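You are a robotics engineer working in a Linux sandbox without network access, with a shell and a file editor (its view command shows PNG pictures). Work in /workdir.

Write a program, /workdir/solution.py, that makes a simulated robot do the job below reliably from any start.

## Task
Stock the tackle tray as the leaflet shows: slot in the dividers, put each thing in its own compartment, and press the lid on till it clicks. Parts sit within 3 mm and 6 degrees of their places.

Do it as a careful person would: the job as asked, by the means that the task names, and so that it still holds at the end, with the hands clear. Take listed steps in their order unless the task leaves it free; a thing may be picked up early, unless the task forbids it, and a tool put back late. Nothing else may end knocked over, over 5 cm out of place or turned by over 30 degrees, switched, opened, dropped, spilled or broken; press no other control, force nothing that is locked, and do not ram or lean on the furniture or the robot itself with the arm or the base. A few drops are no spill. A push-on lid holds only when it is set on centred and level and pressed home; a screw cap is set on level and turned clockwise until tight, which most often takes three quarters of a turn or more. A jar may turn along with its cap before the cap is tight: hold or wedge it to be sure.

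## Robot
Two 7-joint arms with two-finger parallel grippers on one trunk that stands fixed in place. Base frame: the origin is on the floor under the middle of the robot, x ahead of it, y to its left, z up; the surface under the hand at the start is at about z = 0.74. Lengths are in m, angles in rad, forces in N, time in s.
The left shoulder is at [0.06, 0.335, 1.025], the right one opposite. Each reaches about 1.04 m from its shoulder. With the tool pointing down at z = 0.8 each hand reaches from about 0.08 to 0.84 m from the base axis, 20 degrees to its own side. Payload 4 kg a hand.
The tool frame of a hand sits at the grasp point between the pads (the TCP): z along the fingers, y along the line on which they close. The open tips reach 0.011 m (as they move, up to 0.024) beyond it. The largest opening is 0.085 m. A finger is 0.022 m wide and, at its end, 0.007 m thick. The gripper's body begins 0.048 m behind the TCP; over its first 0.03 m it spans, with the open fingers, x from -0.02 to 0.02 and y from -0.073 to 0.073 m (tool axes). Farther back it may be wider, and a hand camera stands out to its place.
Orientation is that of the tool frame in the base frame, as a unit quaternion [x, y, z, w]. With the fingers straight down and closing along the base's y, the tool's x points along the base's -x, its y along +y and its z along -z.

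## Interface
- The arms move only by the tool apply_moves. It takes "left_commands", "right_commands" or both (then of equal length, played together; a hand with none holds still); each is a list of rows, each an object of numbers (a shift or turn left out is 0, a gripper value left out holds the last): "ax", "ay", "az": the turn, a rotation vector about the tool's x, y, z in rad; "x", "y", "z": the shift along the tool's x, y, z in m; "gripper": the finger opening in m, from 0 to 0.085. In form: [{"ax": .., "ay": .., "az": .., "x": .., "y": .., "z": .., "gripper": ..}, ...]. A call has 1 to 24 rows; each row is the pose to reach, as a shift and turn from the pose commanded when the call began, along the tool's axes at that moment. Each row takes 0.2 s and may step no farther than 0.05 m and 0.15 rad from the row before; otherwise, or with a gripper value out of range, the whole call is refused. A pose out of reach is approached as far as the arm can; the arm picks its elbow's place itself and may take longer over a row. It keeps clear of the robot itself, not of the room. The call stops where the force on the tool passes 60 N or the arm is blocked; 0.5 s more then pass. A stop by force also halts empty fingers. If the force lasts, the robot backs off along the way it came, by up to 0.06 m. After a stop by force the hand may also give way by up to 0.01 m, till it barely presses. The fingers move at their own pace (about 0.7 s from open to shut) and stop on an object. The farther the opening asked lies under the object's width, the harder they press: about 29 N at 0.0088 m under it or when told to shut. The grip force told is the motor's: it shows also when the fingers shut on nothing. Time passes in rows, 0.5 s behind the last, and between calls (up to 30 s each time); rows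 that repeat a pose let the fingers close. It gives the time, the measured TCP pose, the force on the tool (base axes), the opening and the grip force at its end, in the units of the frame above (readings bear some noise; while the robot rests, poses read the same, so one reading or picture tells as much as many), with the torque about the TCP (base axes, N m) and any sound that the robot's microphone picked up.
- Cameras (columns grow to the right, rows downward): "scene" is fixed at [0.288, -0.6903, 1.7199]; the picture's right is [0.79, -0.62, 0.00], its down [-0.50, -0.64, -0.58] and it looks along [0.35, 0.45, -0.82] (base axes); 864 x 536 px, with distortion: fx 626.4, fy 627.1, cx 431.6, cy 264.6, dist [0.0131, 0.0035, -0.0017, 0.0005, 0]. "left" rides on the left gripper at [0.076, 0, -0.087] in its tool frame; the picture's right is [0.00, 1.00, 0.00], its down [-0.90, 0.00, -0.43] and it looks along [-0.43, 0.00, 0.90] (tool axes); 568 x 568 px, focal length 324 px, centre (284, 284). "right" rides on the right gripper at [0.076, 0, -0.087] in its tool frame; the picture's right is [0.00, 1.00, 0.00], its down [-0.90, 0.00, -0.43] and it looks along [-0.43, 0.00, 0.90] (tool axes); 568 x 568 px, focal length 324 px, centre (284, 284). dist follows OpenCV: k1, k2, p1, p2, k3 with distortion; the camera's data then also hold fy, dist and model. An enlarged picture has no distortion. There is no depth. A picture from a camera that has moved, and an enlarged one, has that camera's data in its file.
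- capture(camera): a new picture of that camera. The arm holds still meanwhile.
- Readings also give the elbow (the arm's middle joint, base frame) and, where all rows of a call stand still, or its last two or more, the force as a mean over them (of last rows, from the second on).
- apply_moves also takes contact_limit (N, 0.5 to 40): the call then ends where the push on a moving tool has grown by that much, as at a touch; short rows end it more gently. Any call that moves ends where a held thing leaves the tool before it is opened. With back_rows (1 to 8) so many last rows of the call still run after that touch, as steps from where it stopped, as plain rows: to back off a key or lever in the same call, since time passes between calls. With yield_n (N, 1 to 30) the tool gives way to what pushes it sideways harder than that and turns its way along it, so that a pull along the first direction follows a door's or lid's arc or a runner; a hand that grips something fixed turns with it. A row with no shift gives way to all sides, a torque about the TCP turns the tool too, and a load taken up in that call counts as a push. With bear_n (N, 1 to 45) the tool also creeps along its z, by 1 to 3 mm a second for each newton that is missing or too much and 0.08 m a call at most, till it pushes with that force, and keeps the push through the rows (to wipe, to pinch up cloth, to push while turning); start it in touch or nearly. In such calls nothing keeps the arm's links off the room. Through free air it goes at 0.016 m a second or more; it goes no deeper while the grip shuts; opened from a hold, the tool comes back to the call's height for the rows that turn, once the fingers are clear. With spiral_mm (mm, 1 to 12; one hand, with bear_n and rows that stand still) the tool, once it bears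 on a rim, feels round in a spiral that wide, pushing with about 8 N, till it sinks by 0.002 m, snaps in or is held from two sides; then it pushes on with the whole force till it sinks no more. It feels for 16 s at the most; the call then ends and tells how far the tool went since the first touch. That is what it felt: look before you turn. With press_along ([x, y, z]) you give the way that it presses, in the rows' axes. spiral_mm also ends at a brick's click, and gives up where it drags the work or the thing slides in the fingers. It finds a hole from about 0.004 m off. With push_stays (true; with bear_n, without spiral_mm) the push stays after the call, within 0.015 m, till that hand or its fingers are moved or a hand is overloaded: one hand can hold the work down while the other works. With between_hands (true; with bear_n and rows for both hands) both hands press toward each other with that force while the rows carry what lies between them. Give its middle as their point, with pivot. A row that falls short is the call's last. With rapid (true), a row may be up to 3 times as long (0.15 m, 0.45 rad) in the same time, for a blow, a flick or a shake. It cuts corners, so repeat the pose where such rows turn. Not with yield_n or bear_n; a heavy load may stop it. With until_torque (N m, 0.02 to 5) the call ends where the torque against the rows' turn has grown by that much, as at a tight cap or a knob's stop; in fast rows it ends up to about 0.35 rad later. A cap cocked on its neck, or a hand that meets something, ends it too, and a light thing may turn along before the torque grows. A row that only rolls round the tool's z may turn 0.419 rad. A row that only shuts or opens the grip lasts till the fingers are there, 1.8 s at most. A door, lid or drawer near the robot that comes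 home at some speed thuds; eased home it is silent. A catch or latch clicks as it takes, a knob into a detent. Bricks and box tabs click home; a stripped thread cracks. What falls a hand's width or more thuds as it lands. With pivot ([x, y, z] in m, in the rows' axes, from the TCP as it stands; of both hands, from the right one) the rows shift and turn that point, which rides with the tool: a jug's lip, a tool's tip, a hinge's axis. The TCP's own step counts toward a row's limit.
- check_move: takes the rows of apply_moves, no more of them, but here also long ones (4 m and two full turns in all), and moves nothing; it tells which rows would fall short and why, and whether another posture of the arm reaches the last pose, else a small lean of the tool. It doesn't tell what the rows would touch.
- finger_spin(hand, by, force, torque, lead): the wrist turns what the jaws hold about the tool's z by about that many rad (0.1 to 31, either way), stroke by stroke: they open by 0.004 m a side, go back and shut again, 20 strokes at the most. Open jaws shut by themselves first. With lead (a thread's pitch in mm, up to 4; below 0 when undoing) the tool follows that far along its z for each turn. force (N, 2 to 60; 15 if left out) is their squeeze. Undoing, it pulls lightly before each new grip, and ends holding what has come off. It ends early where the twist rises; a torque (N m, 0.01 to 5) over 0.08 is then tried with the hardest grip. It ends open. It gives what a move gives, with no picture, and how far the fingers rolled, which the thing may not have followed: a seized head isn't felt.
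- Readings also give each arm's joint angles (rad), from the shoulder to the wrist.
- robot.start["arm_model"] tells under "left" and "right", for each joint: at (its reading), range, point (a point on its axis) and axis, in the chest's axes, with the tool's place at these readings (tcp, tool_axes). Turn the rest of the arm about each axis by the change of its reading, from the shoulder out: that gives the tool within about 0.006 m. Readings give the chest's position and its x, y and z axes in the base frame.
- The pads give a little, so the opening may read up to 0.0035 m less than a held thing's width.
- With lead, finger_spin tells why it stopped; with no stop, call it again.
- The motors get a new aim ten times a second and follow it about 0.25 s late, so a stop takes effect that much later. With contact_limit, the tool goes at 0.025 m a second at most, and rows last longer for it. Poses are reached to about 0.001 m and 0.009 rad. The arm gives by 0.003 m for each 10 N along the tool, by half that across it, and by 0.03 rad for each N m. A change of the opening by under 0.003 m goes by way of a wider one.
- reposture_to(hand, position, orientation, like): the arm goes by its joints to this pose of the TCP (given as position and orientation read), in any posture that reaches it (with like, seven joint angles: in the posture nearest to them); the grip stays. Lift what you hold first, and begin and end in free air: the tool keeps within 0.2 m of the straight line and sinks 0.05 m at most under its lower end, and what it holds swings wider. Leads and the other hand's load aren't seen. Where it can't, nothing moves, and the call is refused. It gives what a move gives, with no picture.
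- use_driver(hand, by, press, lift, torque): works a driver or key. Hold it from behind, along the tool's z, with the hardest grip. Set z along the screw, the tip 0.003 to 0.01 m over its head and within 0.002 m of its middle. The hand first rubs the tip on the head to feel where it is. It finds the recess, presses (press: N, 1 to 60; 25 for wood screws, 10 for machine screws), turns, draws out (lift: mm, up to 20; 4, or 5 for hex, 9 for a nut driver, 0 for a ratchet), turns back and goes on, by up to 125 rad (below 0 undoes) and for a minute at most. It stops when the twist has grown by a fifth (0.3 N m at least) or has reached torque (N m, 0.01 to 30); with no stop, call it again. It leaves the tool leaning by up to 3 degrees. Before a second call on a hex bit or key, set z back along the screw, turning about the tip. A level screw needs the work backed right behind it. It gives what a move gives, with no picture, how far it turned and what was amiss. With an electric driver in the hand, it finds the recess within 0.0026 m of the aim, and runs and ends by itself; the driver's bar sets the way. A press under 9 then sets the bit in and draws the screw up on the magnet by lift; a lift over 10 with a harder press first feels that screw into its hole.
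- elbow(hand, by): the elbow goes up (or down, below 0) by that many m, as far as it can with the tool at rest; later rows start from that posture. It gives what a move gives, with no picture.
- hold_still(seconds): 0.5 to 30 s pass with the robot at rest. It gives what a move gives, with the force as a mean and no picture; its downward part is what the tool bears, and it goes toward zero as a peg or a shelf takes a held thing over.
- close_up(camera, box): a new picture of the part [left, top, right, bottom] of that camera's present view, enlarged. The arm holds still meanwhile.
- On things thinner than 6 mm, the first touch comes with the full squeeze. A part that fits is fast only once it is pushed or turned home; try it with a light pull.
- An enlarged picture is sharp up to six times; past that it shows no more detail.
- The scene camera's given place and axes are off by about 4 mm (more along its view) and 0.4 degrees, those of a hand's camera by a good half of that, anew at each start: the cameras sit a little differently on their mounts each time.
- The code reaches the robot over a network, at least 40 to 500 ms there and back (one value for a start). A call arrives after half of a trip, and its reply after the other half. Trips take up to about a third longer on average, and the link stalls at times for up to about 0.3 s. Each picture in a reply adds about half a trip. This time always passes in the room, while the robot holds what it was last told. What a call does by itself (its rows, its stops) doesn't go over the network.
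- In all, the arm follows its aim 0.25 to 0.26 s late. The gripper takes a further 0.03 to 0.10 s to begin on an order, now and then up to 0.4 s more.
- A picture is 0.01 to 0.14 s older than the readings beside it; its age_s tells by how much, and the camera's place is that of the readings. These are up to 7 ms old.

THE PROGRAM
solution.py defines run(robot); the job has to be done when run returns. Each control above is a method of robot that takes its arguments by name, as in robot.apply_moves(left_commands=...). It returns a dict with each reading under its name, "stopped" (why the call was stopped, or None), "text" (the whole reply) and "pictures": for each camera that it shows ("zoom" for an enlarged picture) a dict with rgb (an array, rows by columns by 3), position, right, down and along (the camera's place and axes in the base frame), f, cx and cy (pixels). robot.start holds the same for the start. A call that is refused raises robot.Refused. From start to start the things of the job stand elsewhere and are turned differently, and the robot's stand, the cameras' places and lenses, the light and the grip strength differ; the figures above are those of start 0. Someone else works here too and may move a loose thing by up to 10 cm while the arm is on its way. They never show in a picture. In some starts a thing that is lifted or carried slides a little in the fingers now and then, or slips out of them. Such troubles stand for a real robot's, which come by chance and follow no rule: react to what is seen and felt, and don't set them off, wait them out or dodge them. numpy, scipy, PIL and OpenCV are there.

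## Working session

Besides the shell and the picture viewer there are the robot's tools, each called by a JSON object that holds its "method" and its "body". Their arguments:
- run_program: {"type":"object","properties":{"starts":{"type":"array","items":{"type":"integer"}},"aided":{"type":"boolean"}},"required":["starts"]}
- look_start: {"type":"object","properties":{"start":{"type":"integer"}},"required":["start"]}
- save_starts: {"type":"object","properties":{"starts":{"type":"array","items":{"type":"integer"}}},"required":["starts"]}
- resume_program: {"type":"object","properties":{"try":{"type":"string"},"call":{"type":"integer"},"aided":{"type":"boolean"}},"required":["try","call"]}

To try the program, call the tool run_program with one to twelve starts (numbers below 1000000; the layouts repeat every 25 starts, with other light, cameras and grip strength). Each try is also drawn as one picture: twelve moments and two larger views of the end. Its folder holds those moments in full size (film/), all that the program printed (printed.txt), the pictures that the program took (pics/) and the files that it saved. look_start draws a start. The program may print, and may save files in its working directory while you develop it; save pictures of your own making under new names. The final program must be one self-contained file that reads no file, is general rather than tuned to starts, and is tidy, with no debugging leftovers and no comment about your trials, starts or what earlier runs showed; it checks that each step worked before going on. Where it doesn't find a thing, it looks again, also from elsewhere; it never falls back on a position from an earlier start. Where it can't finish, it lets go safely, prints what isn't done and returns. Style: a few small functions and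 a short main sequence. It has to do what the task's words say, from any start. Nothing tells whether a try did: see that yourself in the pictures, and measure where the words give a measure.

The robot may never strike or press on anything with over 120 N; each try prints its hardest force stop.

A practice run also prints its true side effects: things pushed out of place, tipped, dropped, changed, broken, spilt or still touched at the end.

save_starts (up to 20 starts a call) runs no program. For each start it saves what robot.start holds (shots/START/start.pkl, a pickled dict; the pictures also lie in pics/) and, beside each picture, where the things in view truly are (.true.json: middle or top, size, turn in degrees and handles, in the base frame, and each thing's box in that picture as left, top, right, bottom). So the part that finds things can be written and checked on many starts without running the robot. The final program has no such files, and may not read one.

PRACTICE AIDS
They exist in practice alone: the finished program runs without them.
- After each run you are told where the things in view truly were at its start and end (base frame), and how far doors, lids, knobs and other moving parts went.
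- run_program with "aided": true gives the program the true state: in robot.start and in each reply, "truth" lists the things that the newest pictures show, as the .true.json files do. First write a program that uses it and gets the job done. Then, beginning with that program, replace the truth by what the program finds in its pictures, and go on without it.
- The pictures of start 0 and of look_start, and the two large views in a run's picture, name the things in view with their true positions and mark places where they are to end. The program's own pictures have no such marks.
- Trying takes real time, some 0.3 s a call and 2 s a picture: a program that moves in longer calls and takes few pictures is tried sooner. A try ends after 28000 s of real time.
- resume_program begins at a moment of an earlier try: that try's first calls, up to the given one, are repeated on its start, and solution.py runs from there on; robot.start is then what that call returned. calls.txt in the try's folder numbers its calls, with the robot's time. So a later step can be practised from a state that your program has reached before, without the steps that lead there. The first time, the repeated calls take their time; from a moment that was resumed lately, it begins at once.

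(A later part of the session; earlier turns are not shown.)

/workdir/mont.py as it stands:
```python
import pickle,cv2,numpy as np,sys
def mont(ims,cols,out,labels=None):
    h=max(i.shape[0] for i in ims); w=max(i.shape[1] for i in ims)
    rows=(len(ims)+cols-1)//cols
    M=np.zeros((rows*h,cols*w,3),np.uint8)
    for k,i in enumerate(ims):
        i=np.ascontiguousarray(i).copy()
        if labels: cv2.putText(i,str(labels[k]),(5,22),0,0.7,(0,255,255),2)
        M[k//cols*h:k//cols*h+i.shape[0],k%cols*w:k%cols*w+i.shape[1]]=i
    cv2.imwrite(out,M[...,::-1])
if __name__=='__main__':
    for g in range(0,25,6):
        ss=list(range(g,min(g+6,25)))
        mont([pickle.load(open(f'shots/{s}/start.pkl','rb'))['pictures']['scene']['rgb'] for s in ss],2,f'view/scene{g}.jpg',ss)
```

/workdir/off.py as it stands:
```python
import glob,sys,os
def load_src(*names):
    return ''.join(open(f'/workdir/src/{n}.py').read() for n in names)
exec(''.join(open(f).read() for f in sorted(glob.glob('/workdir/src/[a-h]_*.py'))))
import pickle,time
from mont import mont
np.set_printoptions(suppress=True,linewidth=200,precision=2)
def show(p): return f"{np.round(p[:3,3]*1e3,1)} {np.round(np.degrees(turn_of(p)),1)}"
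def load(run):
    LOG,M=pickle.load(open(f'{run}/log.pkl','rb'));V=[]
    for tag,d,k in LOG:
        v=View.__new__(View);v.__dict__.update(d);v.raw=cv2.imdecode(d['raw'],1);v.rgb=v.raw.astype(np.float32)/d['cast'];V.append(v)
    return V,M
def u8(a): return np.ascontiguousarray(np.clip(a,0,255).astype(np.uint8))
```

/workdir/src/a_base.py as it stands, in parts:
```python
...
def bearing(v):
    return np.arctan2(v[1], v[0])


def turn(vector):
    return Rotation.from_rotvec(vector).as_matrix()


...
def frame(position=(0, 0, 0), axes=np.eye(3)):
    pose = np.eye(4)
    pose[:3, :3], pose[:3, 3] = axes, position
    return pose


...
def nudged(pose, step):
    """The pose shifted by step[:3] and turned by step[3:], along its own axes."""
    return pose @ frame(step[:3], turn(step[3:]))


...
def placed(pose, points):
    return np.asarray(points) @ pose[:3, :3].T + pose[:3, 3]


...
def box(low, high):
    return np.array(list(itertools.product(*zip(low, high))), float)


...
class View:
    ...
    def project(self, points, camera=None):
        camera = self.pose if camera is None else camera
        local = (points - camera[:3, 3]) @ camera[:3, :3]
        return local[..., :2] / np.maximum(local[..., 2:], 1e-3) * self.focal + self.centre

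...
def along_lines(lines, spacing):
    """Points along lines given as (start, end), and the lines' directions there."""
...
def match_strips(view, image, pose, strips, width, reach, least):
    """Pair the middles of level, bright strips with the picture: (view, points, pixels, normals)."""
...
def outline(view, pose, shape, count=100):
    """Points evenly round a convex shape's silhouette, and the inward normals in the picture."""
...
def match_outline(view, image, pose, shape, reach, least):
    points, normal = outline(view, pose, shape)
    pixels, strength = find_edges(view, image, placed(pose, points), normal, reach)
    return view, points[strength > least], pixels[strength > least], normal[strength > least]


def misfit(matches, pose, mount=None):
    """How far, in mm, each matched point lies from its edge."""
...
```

```bash
cd /workdir && cat src/x_fing.py && cat src/x_collect.py && cat > t4.py <<'E'
from off import *
V,M=load('runs/011_start22')
print(M.keys())
for k,v in M.items(): print(k, v if not isinstance(v,np.ndarray) else show(v))
for v in V: print(v.n,v.side,v.raw.shape,round(v.focal),show(v.pose))
E
python t4.py; ls runs/011_start22; python - <<'E'
import json,glob
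for f in sorted(glob.glob('/workdir/shots/22/pics/*.true.json')):
    d=json.load(open(f))
    print(f)
    for t in (d if isinstance(d,list) else d.get('things',d)): print('  ',t)
E
```

```text
def run(robot):
  M={}
  try:
    left,right=Arm(robot,'left'),Arm(robot,'right')
    left.park()
    tray=frame([.64,-.23,RIM])
    tray=calibrate(right,circle_tray(right,tray),tray,LEVEL*0);M['tray']=tray
    A=attitude(np.pi/2)
    def probe(p,g,A=A):
        right.travel(frame(placed(tray,p)+[0,0,TIP+.006],A),gap=g)
        right.feel(shifted(right.aim,-.06*Z),3,.002);print(p,g,'tip z',round((right.pose[2,3]-TIP)*1e3,1),right.gap,right.force,round((right.aim[2,3]-TIP)*1e3,1))
        right.move(shifted(right.aim,.05*Z))
    probe((-.115,-.1,0),.0);probe((-.115,-.1,0),.03,attitude(0));probe((-.0304,.0225,0),.0,attitude(0))
    for g in (.004,.018,.022,.027,.030,.034,.040): probe((0,.0225,0),g)
    M['lid']=[]
    c=np.array([.59,-.61,.76])
    for tw,sl,d,pt in ((0,-.2,.3,c),(1.2,-.5,.25,c+[0,.05,0]),(-1.2,-.5,.25,c+[0,.05,0]),(0,.7,.25,c+[0,.05,0])):
        right.face(pt,d,tw,sl);M['lid']+=[right.snap().n,right.snap(c,.1).n,right.snap(np.array([.455,-.51,.755]),.08).n]
    right.park()
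    c=np.array([.62,.1,.76]);left.face(c,.35);left.snap();print([t for t in robot.capture(camera='left')['truth'] if 'pot' in t['name']])
  finally:
    pickle.dump((LOG,M),open('log.pkl','wb'))
def run(robot):
  try:
    left,right=Arm(robot,'left'),Arm(robot,'right')
    left.park()
    tray,v=find_tray(right);print('rough',show(tray))
    tray=calibrate(right,[v]+circle_tray(right,tray),tray,LEVEL);print('tray',show(tray),right.mount*1e3,right.cast)
    M={'tray':tray}
    right.face(placed(tray,(-.19,0,0)),.2,0,-.2);M['rack']=right.snap().n
    right.face(placed(tray,(-.16,-.36,-.03)),.36,0,-.2);M['lid']=right.snap().n
    right.park()
    t2=calibrate(left,circle_tray(left,tray),tray,LEVEL);print('left tray',show(t2),left.mount*1e3,left.cast)
    M['survey']=[]
    for x,y in ((-.2,.1),(-.2,.34),(.02,.3)):
        left.face(placed(tray,(x,y,-.04)),.32,0,-.2);M['survey'].append(left.snap().n)
    M['things']=[]
    for t in TRUTH(robot):
        c=np.array(t['centre']);s=max(t['size'])+.06
        if not(t['tilt'] or 'sink' in t['name'] or np.random.rand()<.3): continue
        left.face(c,.2);a=left.snap(c,s).n
        left.face(c,.18,1.2,-.4);b=left.snap(c,s).n
        M['things'].append((t,a,b))
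  finally:
    pickle.dump((LOG,M),open('log.pkl','wb'))
def TRUTH(robot):
    t=robot.start['truth'];t=t['things'] if isinstance(t,dict) else t
    return [x for x in t if x['name']!='divider']
dict_keys(['tray', 'lid'])
tray [ 640. -230.  790.] [0. 0. 0.]
lid [4, 5, 6, 7, 8, 9, 10, 11, 12, 13, 14, 15]
0 right (568, 568, 3) 568 [ 612.2 -103.3  981.6] [162.3  11.1   1.7]
1 right (568, 568, 3) 568 [ 677.8 -297.3  981.8] [ 121.4 -113.9  -17.2]
2 right (568, 568, 3) 571 [ 581.9 -173.2  986.5] [-137.4  101.   -10.1]
3 right (568, 568, 3) 571 [ 645.5 -212.9  982.2] [  41.1 -169.4  -25.2]
4 right (568, 568, 3) 324 [ 640.7 -638.5 1052. ] [  90.1 -148.6  -14.8]
5 right (568, 568, 3) 1703 [ 640.7 -638.4 1052.1] [  90.1 -148.5  -14.8]
6 right (568, 568, 3) 1916 [ 640.8 -638.3 1052.1] [  90.1 -148.5  -14.8]
7 right (568, 568, 3) 324 [ 673.8 -477.3  980. ] [141.8 -57.9 -14.4]
8 right (568, 568, 3) 1508 [ 673.7 -477.3  980.1] [141.8 -58.  -14.4]
9 right (568, 568, 3) 1803 [ 673.7 -477.3  980.2] [141.7 -58.  -14.4]
10 right (568, 568, 3) 324 [ 584.8 -677.4  979.2] [  2.5 173.9  43.9]
11 right (568, 568, 3) 1260 [ 584.8 -677.4  979.1] [  2.5 173.9  43.9]
12 right (568, 568, 3) 1769 [ 584.8 -677.4  979.1] [  2.5 173.9  43.9]
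13 right (568, 568, 3) 324 [ 520.8 -533.   997.5] [-93.  140.8 -21.8]
14 right (568, 568, 3) 1437 [ 520.9 -533.1  997.5] [-93.  140.8 -21.7]
15 right (568, 568, 3) 1260 [ 520.9 -533.1  997.5] [-93.  140.8 -21.7]
16 left (568, 568, 3) 324 [ 618.1   98.3 1109.5] [-99.2 150.1   0. ]
calls.txt
film
film.png
log.pkl
pics
printed.txt
solution.py
/workdir/shots/22/pics/000_left.true.json
   {'name': 'divider', 'centre': [0.47, -0.104, 0.767], 'size': [0.057, 0.002, 0.034], 'yaw': 0.0, 'tilt': 0, 'foot_top_z': [0.75, 0.784], 'box': [79, 199, 107, 253]}
   {'name': 'divider', 'centre': [0.47, -0.14, 0.767], 'size': [0.057, 0.002, 0.034], 'yaw': 0.0, 'tilt': 0, 'foot_top_z': [0.75, 0.784], 'box': [47, 199, 79, 253]}
   {'name': 'divider', 'centre': [0.47, -0.176, 0.767], 'size': [0.057, 0.002, 0.034], 'yaw': 0.0, 'tilt': 0, 'foot_top_z': [0.75, 0.784], 'box': [15, 199, 52, 253]}
   {'name': 'divider', 'centre': [0.47, -0.212, 0.767], 'size': [0.057, 0.002, 0.034], 'yaw': 0.0, 'tilt': 0, 'foot_top_z': [0.75, 0.784], 'box': [0, 199, 24, 253]}
   {'name': 'divider', 'centre': [0.47, -0.248, 0.767], 'size': [0.057, 0.002, 0.034], 'yaw': 0.0, 'tilt': 0, 'foot_top_z': [0.75, 0.784]}
   {'name': 'divider', 'centre': [0.47, -0.284, 0.767], 'size': [0.057, 0.002, 0.034], 'yaw': 0.0, 'tilt': 0, 'foot_top_z': [0.75, 0.784]}
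   {'name': 'divider', 'centre': [0.47, -0.32, 0.767], 'size': [0.057, 0.002, 0.034], 'yaw': 0.0, 'tilt': 0, 'foot_top_z': [0.75, 0.784]}
   {'name': 'divider', 'centre': [0.47, -0.356, 0.767], 'size': [0.057, 0.002, 0.034], 'yaw': 0.0, 'tilt': 0, 'foot_top_z': [0.75, 0.784]}
   {'name': 'blue minnow lure', 'centre': [0.793, 0.014, 0.751], 'size': [0.106, 0.019, 0.016], 'yaw': -158.0, 'tilt': 143, 'foot_top_z': [0.733, 0.77], 'box': [200, 390, 232, 434]}
   {'name': 'pink minnow lure', 'centre': [0.635, -0.026, 0.758], 'size': [0.106, 0.019, 0.016], 'yaw': 135.0, 'tilt': 0, 'foot_top_z': [0.75, 0.766], 'box': [171, 311, 205, 350]}
   {'name': 'red crankbait', 'centre': [0.715, 0.159, 0.759], 'size': [0.064, 0.026, 0.018], 'yaw': -81.0, 'tilt': 0, 'foot_top_z': [0.75, 0.768], 'box': [283, 370, 325, 387]}
   {'name': 'yellow crankbait', 'centre': [0.597, 0.138, 0.759], 'size': [0.064, 0.026, 0.018], 'yaw': 121.0, 'tilt': 0, 'foot_top_z': [0.75, 0.768], 'box': [277, 301, 315, 330]}
   {'name': 'green crankbait', 'centre': [0.52, 0.118, 0.759], 'size': [0.064, 0.026, 0.018], 'yaw': -17.0, 'tilt': 0, 'foot_top_z': [0.75, 0.768], 'box': [266, 237, 290, 286]}
   {'name': 'round bobber', 'centre': [0.662, 0.1, 0.766], 'size': [0.029, 0.029, 0.032], 'yaw': -36.0, 'tilt': 0, 'foot_top_z': [0.75, 0.781], 'box': [257, 343, 277, 363]}
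   {'name': 'round bobber', 'centre': [0.418, -0.051, 0.766], 'size': [0.029, 0.029, 0.032], 'yaw': 83.0, 'tilt': 0, 'foot_top_z': [0.75, 0.781], 'box': [116, 167, 144, 194]}
   {'name': 'bell sinker', 'centre': [0.785, 0.099, 0.752], 'size': [0.02, 0.02, 0.024], 'yaw': -27.0, 'tilt': 0, 'foot_top_z': [0.74, 0.764], 'box': [262, 400, 274, 417]}
/workdir/shots/22/pics/000_right.true.json
   {'name': 'divider', 'centre': [0.47, -0.104, 0.767], 'size': [0.057, 0.002, 0.034], 'yaw': 0.0, 'tilt': 0, 'foot_top_z': [0.75, 0.784], 'box': [409, 161, 435, 228]}
   {'name': 'divider', 'centre': [0.47, -0.14, 0.767], 'size': [0.057, 0.002, 0.034], 'yaw': 0.0, 'tilt': 0, 'foot_top_z': [0.75, 0.784], 'box': [374, 161, 394, 228]}
   {'name': 'divider', 'centre': [0.47, -0.176, 0.767], 'size': [0.057, 0.002, 0.034], 'yaw': 0.0, 'tilt': 0, 'foot_top_z': [0.75, 0.784], 'box': [339, 161, 352, 228]}
   {'name': 'divider', 'centre': [0.47, -0.212, 0.767], 'size': [0.057, 0.002, 0.034], 'yaw': 0.0, 'tilt': 0, 'foot_top_z': [0.75, 0.784], 'box': [304, 161, 310, 228]}
   {'name': 'divider', 'centre': [0.47, -0.248, 0.767], 'size': [0.057, 0.002, 0.034], 'yaw': 0.0, 'tilt': 0, 'foot_top_z': [0.75, 0.784], 'box': [266, 161, 271, 228]}
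   {'name': 'divider', 'centre': [0.47, -0.284, 0.767], 'size': [0.057, 0.002, 0.034], 'yaw': 0.0, 'tilt': 0, 'foot_top_z': [0.75, 0.784], 'box': [225, 161, 236, 228]}
   {'name': 'divider', 'centre': [0.47, -0.32, 0.767], 'size': [0.057, 0.002, 0.034], 'yaw': 0.0, 'tilt': 0, 'foot_top_z': [0.75, 0.784], 'box': [183, 161, 201, 228]}
   {'name': 'divider', 'centre': [0.47, -0.356, 0.767], 'size': [0.057, 0.002, 0.034], 'yaw': 0.0, 'tilt': 0, 'foot_top_z': [0.75, 0.784], 'box': [141, 161, 166, 228]}
   {'name': 'blue minnow lure', 'centre': [0.793, 0.014, 0.751], 'size': [0.106, 0.019, 0.016], 'yaw': -158.0, 'tilt': 143, 'foot_top_z': [0.733, 0.77]}
   {'name': 'pink minnow lure', 'centre': [0.635, -0.026, 0.758], 'size': [0.106, 0.019, 0.016], 'yaw': 135.0, 'tilt': 0, 'foot_top_z': [0.75, 0.766], 'box': [430, 304, 502, 353]}
   {'name': 'red crankbait', 'centre': [0.715, 0.159, 0.759], 'size': [0.064, 0.026, 0.018], 'yaw': -81.0, 'tilt': 0, 'foot_top_z': [0.75, 0.768], 'box': [557, 383, 568, 393]}
   {'name': 'yellow crankbait', 'centre': [0.597, 0.138, 0.759], 'size': [0.064, 0.026, 0.018], 'yaw': 121.0, 'tilt': 0, 'foot_top_z': [0.75, 0.768]}
   {'name': 'green crankbait', 'centre': [0.52, 0.118, 0.759], 'size': [0.064, 0.026, 0.018], 'yaw': -17.0, 'tilt': 0, 'foot_top_z': [0.75, 0.768]}
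   {'name': 'round bobber', 'centre': [0.662, 0.1, 0.766], 'size': [0.029, 0.029, 0.032], 'yaw': -36.0, 'tilt': 0, 'foot_top_z': [0.75, 0.781], 'box': [544, 343, 568, 368]}
   {'name': 'round bobber', 'centre': [0.418, -0.051, 0.766], 'size': [0.029, 0.029, 0.032], 'yaw': 83.0, 'tilt': 0, 'foot_top_z': [0.75, 0.781], 'box': [471, 116, 509, 151]}
   {'name': 'bell sinker', 'centre': [0.785, 0.099, 0.752], 'size': [0.02, 0.02, 0.024], 'yaw': -27.0, 'tilt': 0, 'foot_top_z': [0.74, 0.764], 'box': [508, 410, 529, 431]}
/workdir/shots/22/pics/000_scene.true.json
   {'name': 'divider', 'centre': [0.47, -0.104, 0.767], 'size': [0.057, 0.002, 0.034], 'yaw': 0.0, 'tilt': 0, 'foot_top_z': [0.75, 0.784], 'box': [488, 294, 530, 331]}
   {'name': 'divider', 'centre': [0.47, -0.14, 0.767], 'size': [0.057, 0.002, 0.034], 'yaw': 0.0, 'tilt': 0, 'foot_top_z': [0.75, 0.784], 'box': [502, 281, 543, 317]}
   {'name': 'divider', 'centre': [0.47, -0.176, 0.767], 'size': [0.057, 0.002, 0.034], 'yaw': 0.0, 'tilt': 0, 'foot_top_z': [0.75, 0.784], 'box': [514, 269, 555, 303]}
   {'name': 'divider', 'centre': [0.47, -0.212, 0.767], 'size': [0.057, 0.002, 0.034], 'yaw': 0.0, 'tilt': 0, 'foot_top_z': [0.75, 0.784], 'box': [526, 257, 567, 291]}
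   {'name': 'divider', 'centre': [0.47, -0.248, 0.767], 'size': [0.057, 0.002, 0.034], 'yaw': 0.0, 'tilt': 0, 'foot_top_z': [0.75, 0.784], 'box': [538, 246, 577, 279]}
   {'name': 'divider', 'centre': [0.47, -0.284, 0.767], 'size': [0.057, 0.002, 0.034], 'yaw': 0.0, 'tilt': 0, 'foot_top_z': [0.75, 0.784], 'box': [549, 235, 588, 268]}
   {'name': 'divider', 'centre': [0.47, -0.32, 0.767], 'size': [0.057, 0.002, 0.034], 'yaw': 0.0, 'tilt': 0, 'foot_top_z': [0.75, 0.784], 'box': [560, 226, 598, 257]}
   {'name': 'divider', 'centre': [0.47, -0.356, 0.767], 'size': [0.057, 0.002, 0.034], 'yaw': 0.0, 'tilt': 0, 'foot_top_z': [0.75, 0.784], 'box': [569, 217, 607, 247]}
   {'name': 'blue minnow lure', 'centre': [0.793, 0.014, 0.751], 'size': [0.106, 0.019, 0.016], 'yaw': -158.0, 'tilt': 143, 'foot_top_z': [0.733, 0.77], 'box': [219, 279, 294, 295]}
   {'name': 'pink minnow lure', 'centre': [0.635, -0.026, 0.758], 'size': [0.106, 0.019, 0.016], 'yaw': 135.0, 'tilt': 0, 'foot_top_z': [0.75, 0.766], 'box': [354, 282, 374, 333]}
   {'name': 'red crankbait', 'centre': [0.715, 0.159, 0.759], 'size': [0.064, 0.026, 0.018], 'yaw': -81.0, 'tilt': 0, 'foot_top_z': [0.75, 0.768], 'box': [194, 343, 232, 383]}
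   {'name': 'yellow crankbait', 'centre': [0.597, 0.138, 0.759], 'size': [0.064, 0.026, 0.018], 'yaw': 121.0, 'tilt': 0, 'foot_top_z': [0.75, 0.768], 'box': [288, 366, 315, 411]}
   {'name': 'green crankbait', 'centre': [0.52, 0.118, 0.759], 'size': [0.064, 0.026, 0.018], 'yaw': -17.0, 'tilt': 0, 'foot_top_z': [0.75, 0.768], 'box': [349, 387, 394, 422]}
   {'name': 'round bobber', 'centre': [0.662, 0.1, 0.766], 'size': [0.029, 0.029, 0.032], 'yaw': -36.0, 'tilt': 0, 'foot_top_z': [0.75, 0.781], 'box': [269, 333, 294, 359]}
   {'name': 'round bobber', 'centre': [0.418, -0.051, 0.766], 'size': [0.029, 0.029, 0.032], 'yaw': 83.0, 'tilt': 0, 'foot_top_z': [0.75, 0.781], 'box': [515, 338, 540, 363]}
   {'name': 'bell sinker', 'centre': [0.785, 0.099, 0.752], 'size': [0.02, 0.02, 0.024], 'yaw': -27.0, 'tilt': 0, 'foot_top_z': [0.74, 0.764], 'box': [202, 309, 219, 332]}
```

```bash
cd /workdir && cat > t4.py <<'E'
from off import *
V,M=load('runs/011_start22')
mont([v.raw for v in V[4:16]],3,'view/lid.jpg',range(4,16))
E
python t4.py; cat runs/011_start22/printed.txt | tail -3; grep -il lid shots/*/pics/*.true.json | head; python - <<'E'
import json,glob
seen=set()
for f in sorted(glob.glob('/workdir/shots/*/pics/*.true.json')):
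    d=json.load(open(f))
    for t in (d if isinstance(d,list) else d.get('things',d)):
        if 'lid' in t['name'] or 'pot' in t['name'] or 'tray' in t['name']:
            if (t['name']) not in seen: print(f,t)
            seen.add(t['name'])
E
```

```text
(0, 0.0225, 0) 0.034 tip z 782.9 0.0341 [ 0.3 -0.5  1. ] 782.9
(0, 0.0225, 0) 0.04 tip z 782.6 0.0398 [0.8 0.2 1.5] 782.6
[]
```

View /workdir/view/lid.jpg

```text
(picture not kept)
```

```bash
cd /workdir && cat > t4.py <<'E'
from off import *
V,M=load('runs/011_start22')
def ray(v,px,z):
    d=v.pose[:3,:3]@np.r_[(np.array(px)-v.centre)/v.focal,1];return v.pose[:3,3]+d*(z-v.pose[2,3])/d[2]
s=568/553
C=np.array([ray(V[4],np.array(p)*s,.76) for p in ((308,87),(449,245),(241,434),(101,310))]);print(C*1e3)
c=C.mean(0);yaw=bearing(C[0]-C[3]+C[1]-C[2])-np.pi/2
P=frame([c[0],c[1],.75],turn(yaw*Z));print(show(P))
def sph(n=60):
    k=np.arange(n)+.5;z=1-2*k/n;a=k*2.39996;return np.c_[np.sqrt(1-z*z)*np.cos(a),np.sqrt(1-z*z)*np.sin(a),z]
def rbox(lo,hi,r): return (box(np.array(lo)+r,np.array(hi)-r)[:,None]+r*sph(200)).reshape(-1,3)
def fitshape(mk,q,views,P,reaches):
    q=np.array(q,float)
    for reach in reaches:
        ms=[match_outline(v,v.rgb,P,mk(q),reach,1.0) for v in views]
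        def err(x):
            p=nudged(P,[x[0],x[1],0,0,0,x[2]]);out=[]
            for v,pts,px,n in ms:
                h=v.project(placed(p,mk(x[3:])))
                e=((h@n.T).min(0)-(px*n).sum(1))*np.linalg.norm(v.pose[:3,3]-p[:3,3])/v.focal*1e3
                out.append(e)
            return np.concatenate(out)
        r=least_squares(err,np.r_[0,0,0,q],loss='cauchy',f_scale=.2,x_scale=1e-3)
        P=nudged(P,[r.x[0],r.x[1],0,0,0,r.x[2]]);q=r.x[3:];print(show(P),q*1e3,np.median(abs(r.fun)),len(r.fun))
    return P,q
Ph,q=fitshape(lambda q:rbox([-q[0],-q[1],q[2]],[q[0],q[1],q[3]],q[4]),[.006,.03,.012,.028,.002],[V[k] for k in (5,8,11,14)],P,(.004,.003,.002,.001,.001))
Pf,qf=fitshape(lambda q:box([-q[0],-q[1],0.004],[q[0],q[1],q[2]]),[.096,.141,.011],[V[k] for k in (4,7,10,13)],P,(.003,.002,.001,.001))
ims=[]
for k in (6,9,12,15,5,8):
    v=V[k];im=u8(v.rgb*2.5)
    if k in(5,8): pts=outline(v,Ph,rbox([-q[0],-q[1],q[2]],[q[0],q[1],q[3]],q[4]))[0];pts=placed(Ph,pts)
    else:
        pts=[]
        for ins,z in((0,qf[2]),(.003,qf[2]),(.003,0)):
            pts.append(outline(v,Pf,box([-qf[0]+ins,-qf[1]+ins,z],[qf[0]-ins,qf[1]-ins,z]),200)[0])
        pts=placed(Pf,np.concatenate(pts))
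    for p in v.project(pts): cv2.circle(im,tuple(np.round(p).astype(int).tolist()),1,(255,255,0),-1)
    ims.append(im)
mont(ims,3,'view/lid.jpg')
E
python t4.py
```

```text
[[ 721.46 -709.81  760.  ]
 [ 541.88 -766.    760.  ]
 [ 456.98 -499.94  760.  ]
 [ 638.3  -445.08  760.  ]]
[ 589.7 -605.2  750. ] [  -0.    -0.  -162.4]
[ 589.4 -605.7  750. ] [  -0.    -0.  -162.5] [ 5.9  32.19  8.8  27.71  2.01] 0.2593072165717855 398
[ 589.5 -605.9  750. ] [  -0.   -0. -162.] [ 5.61 32.08 10.26 26.34  0.  ] 0.20055658578536312 398
[ 589.5 -605.9  750. ] [  -0.   -0. -162.] [ 5.84 32.14 10.25 26.32  0.  ] 0.2481948329593155 392
[ 589.5 -606.   750. ] [  -0.   -0. -162.] [ 5.82 32.09 10.11 26.3   0.  ] 0.20124965775010015 383
[ 589.5 -606.   750. ] [  -0.   -0. -162.] [ 5.83 32.11 10.13 26.3   0.  ] 0.20242481698145526 381
[ 589.1 -605.8  750. ] [  -0.    -0.  -162.4] [ 95.12 140.08   8.23] 0.5208378638925406 310
[ 589.1 -605.8  750. ] [  -0.    -0.  -162.4] [ 95.17 140.04   8.4 ] 0.46705166719838626 311
[ 589.1 -605.8  750. ] [  0.    0.  171.3] [ 38.22 137.34   8.42] 0.46955391261312 311
[ 589.4 -605.7  750. ] [  0.    0.  171.5] [ 38.04 137.02   8.99] 0.9126697793923423 199
```

View /workdir/view/lid.jpg

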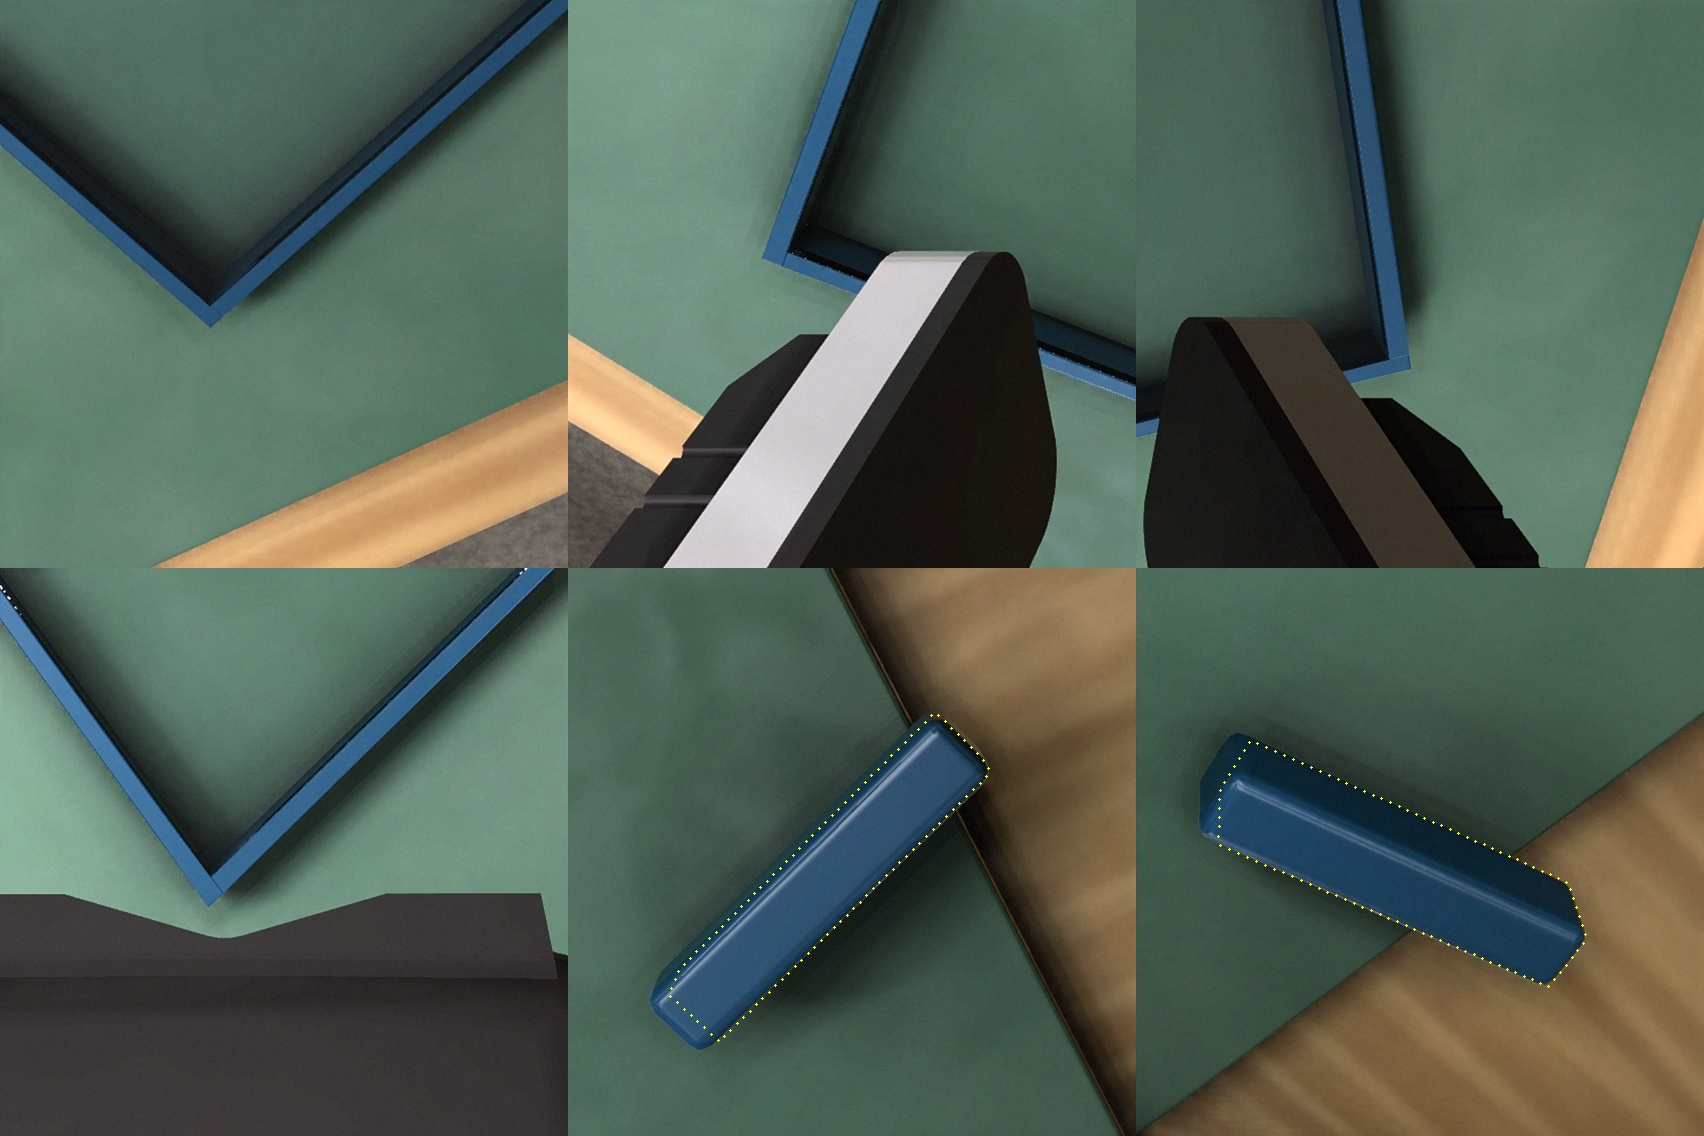

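```bash
cd /workdir && cat > t4.py <<'E'
from off import *
V,M=load('runs/011_start22')
def tri(obs):
    r=least_squares(lambda p:np.concatenate([V[k].project(p)-np.array(px) for k,px in obs]),[.5,-.55,.76]);return r.x*1e3,r.fun
print(tri([(6,(210,326)),(9,(194,258)),(12,(275,368)),(15,(212,338))]))
print(tri([(6,(211,303)),(9,(222,247)),(12,(253,358)),(15,(212,306))]))
print(tri([(6,(210,272)),(9,(241,221))]))
P=frame([.5891,-.6058,.75],turn(np.radians(-162.4)*Z))
def blue(rgb): return rgb[...,2]-np.minimum(rgb[...,0],rgb[...,2])
q=np.array([.094,.139,.010])
for reach in (.003,.002,.001):
    def strips(q): return along_lines([[(s,-.97,1),(s,.97,1)] for s in(-1,1)]+[[(-.96,s,1),(.96,s,1)] for s in(-1,1)],.02)
    S=strips(q)
    ms=[match_strips(V[k],blue(V[k].rgb),P,(S[0]*q,S[1]),.0025,reach,1) for k in (4,6,7,9,10,12,13,15)]
    def err(x): return misfit([(v,p/q*x[3:],a,b) for v,p,a,b in ms],nudged(P,[x[0],x[1],0,0,0,x[2]]))
    r=least_squares(err,np.r_[0,0,0,q],loss='cauchy',f_scale=.3,x_scale=1e-3)
    P=nudged(P,[r.x[0],r.x[1],0,0,0,r.x[2]]);q=r.x[3:];print(show(P),q*1e3,np.median(abs(r.fun)),[len(m[1]) for m in ms])
def sph(n=60):
    k=np.arange(n)+.5;z=1-2*k/n;a=k*2.39996;return np.c_[np.sqrt(1-z*z)*np.cos(a),np.sqrt(1-z*z)*np.sin(a),z]
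def rbox(lo,hi,r): return (box(np.array(lo)+r,np.array(hi)-r)[:,None]+r*sph(200)).reshape(-1,3)
q=np.array([.007,.035,.010,.028])
for reach in (.003,.002,.001,.001):
    mk=lambda q:rbox([-q[0],-q[1],q[2]],[q[0],q[1],q[3]],.003)
    def bl(rgb): rgb=cv2.GaussianBlur(rgb,(0,0),1.5);return 50*np.tanh(4*np.log((rgb[...,2]+3)/(rgb[...,1]+3)))
    ms=[match_outline(V[k],bl(V[k].rgb),P,mk(q),reach,1.0) for k in (5,8,11,14)]
    def err(x):
        return misfit([(v,np.c_[p[:,0]*x[0]/q[0]+x[4],p[:,1]*x[1]/q[1]+x[5],x[2]+(p[:,2]-q[2])/(q[3]-q[2])*(x[3]-x[2])],a,b) for v,p,a,b in ms],P)
    r=least_squares(err,np.r_[q,0,0],loss='cauchy',f_scale=.3,x_scale=1e-3);q=r.x[:4];print(r.x*1e3,np.median(abs(r.fun)))
E
python t4.py
```

```text
(array([ 456.33, -498.1 ,  760.18]), array([ 1.14,  2.24,  2.28, -1.44,  2.41,  0.13, -2.58, -1.39]))
(array([ 460.13, -499.96,  759.6 ]), array([-0.65,  1.3 ,  0.44,  0.04,  0.62, -1.17, -0.9 , -0.73]))
(array([ 461.68, -499.95,  754.04]), array([-0.21,  3.86,  2.91, -1.7 ]))
[ 589.7 -603.7  750. ] [  -0.    -0.  -162.7] [ 94.38 139.24   9.63] 0.15487734004636902 [323, 53, 267, 19, 261, 17, 303, 20]
[ 589.7 -603.7  750. ] [  -0.    -0.  -162.7] [ 94.42 139.3    9.53] 0.17584358667712788 [321, 52, 270, 19, 267, 17, 301, 35]
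[ 589.7 -603.7  750. ] [  -0.    -0.  -162.7] [ 94.41 139.29   9.56] 0.1748753769695157 [321, 52, 270, 19, 270, 17, 301, 35]
[ 7.03 34.38 11.55 27.55  0.19 -0.35] 0.17547506197818402
[ 7.05 34.4  11.38 27.74  0.19 -0.34] 0.1757097633590094
[ 7.04 34.39 11.4  27.72  0.19 -0.35] 0.16641505372100715
[ 7.04 34.39 11.4  27.72  0.19 -0.35] 0.1646052278653046
```

```bash
cd /workdir && head -12 runs/011_start22/printed.txt; python - <<'E'
import json,glob
for s in range(25):
    T={}
    for f in sorted(glob.glob(f'/workdir/shots/{s}/pics/*.true.json')):
        d=json.load(open(f))
        for t in (d if isinstance(d,list) else d.get('things',d)): T[(t['name'],tuple(t['centre']))]=t
    D=[t['centre'] for t in T.values() if t['name']=='divider']
    print(s,round(D[0][0]+.17,3),round(sum(d[1] for d in D)/len(D),3),[(t['name'].split()[1][:5],t['tilt'],t['centre'][2]) for t in T.values() if t['tilt']>2], 'far',max(t['centre'][0] for t in T.values()))
E
```

```text
(-0.115, -0.1, 0) 0.0 tip z 750.1 0.0 [-0.3  0.7  0.8] 749.5
(-0.115, -0.1, 0) 0.03 tip z 749.7 0.0299 [-0.1  0.5  0.4] 749.5
(-0.0304, 0.0225, 0) 0.0 tip z 789.8 0.0 [-0.2 -1.4  1. ] 789.8
(0, 0.0225, 0) 0.004 tip z 754.3 0.0037 [ 0.8  0.2 -0.2] 754.3
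(0, 0.0225, 0) 0.018 tip z 754.2 0.0179 [-0.1 -0.4  1.3] 754.2
(0, 0.0225, 0) 0.022 tip z 753.8 0.0221 [ 0.2 -0.3  1.1] 753.8
(0, 0.0225, 0) 0.027 tip z 753.7 0.0266 [-0.1  0.5  1.4] 753.7
(0, 0.0225, 0) 0.03 tip z 756.9 0.029 [-0.1 -0.1 -0.1] 756.9
(0, 0.0225, 0) 0.034 tip z 782.9 0.0341 [ 0.3 -0.5  1. ] 782.9
(0, 0.0225, 0) 0.04 tip z 782.6 0.0398 [0.8 0.2 1.5] 782.6
[]
0 0.69 -0.13 [] far 0.773
1 0.74 -0.18 [] far 0.919
2 0.74 -0.23 [('minno', 65, 0.755)] far 0.913
3 0.64 -0.13 [('crank', 12, 0.752), ('crank', 178, 0.749)] far 0.736
4 0.74 -0.23 [('minno', 165, 0.747)] far 0.893
5 0.69 -0.08 [] far 0.866
6 0.64 -0.28 [] far 0.747
7 0.64 -0.08 [('minno', 120, 0.748)] far 0.695
8 0.69 -0.13 [('crank', 24, 0.758)] far 0.744
9 0.69 -0.28 [] far 0.833
10 0.64 -0.13 [('minno', 11, 0.753), ('bobbe', 112, 0.753)] far 0.734
11 0.69 -0.13 [('minno', 54, 0.753), ('crank', 178, 0.749), ('bobbe', 112, 0.753), ('bobbe', 68, 0.754)] far 0.831
12 0.64 -0.13 [('minno', 43, 0.748)] far 0.81
13 0.64 -0.13 [] far 0.8
14 0.69 -0.23 [('minno', 10, 0.751)] far 0.796
15 0.64 -0.28 [('crank', 22, 0.75)] far 0.777
16 0.69 -0.28 [('bobbe', 68, 0.754)] far 0.829
17 0.64 -0.23 [('minno', 12, 0.755)] far 0.773
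18 0.69 -0.23 [('crank', 21, 0.754)] far 0.839
19 0.69 -0.18 [('sinke', 108, 0.749)] far 0.848
20 0.69 -0.08 [('minno', 32, 0.748), ('minno', 34, 0.756)] far 0.817
21 0.64 -0.13 [('minno', 13, 0.757)] far 0.763
22 0.64 -0.23 [('minno', 143, 0.751)] far 0.793
23 0.64 -0.08 [('crank', 20, 0.75), ('sinke', 108, 0.749)] far 0.783
24 0.64 -0.23 [] far 0.79
```

View /workdir/start0/pics/000_scene.png

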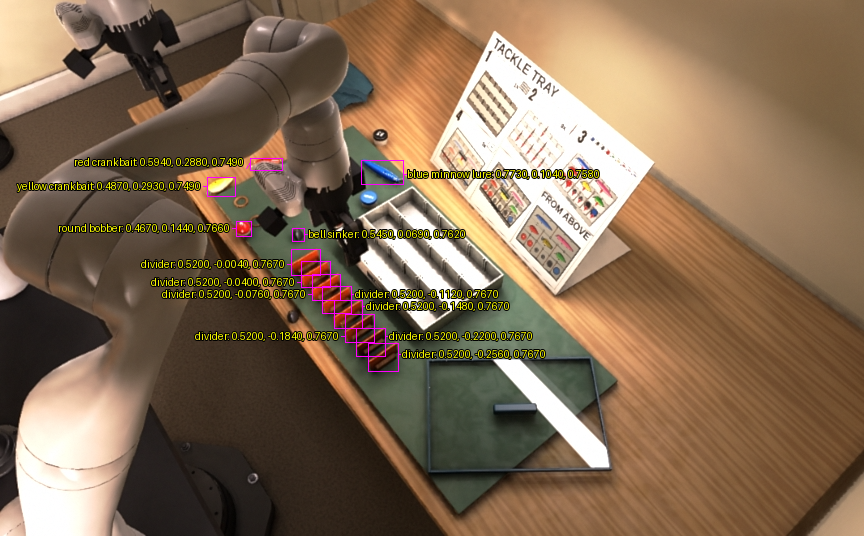

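```bash
cd /workdir && cat > t4.py <<'E'
from off import *
a=pickle.load(open('runs/007_start1/pics.pkl','rb'));b=pickle.load(open('runs/008_start1/pics.pkl','rb'))
print(type(a[6]), a[6].keys() if isinstance(a[6],dict) else [type(x) for x in a[6]])
g=lambda p:(p if isinstance(p,dict) else [x for x in p if isinstance(x,dict) and 'rgb' in x][0])['rgb']
mont([g(p) for p in a[6:9]+b[:5]],4,'view/a.jpg')
E
python t4.py
```

```text
<class 'dict'> dict_keys(['position', 'right', 'down', 'along', 'f', 'cx', 'cy', 'age_s', 'rgb', 'tp', 'tR', 'cp', 'cR', 'side'])
```

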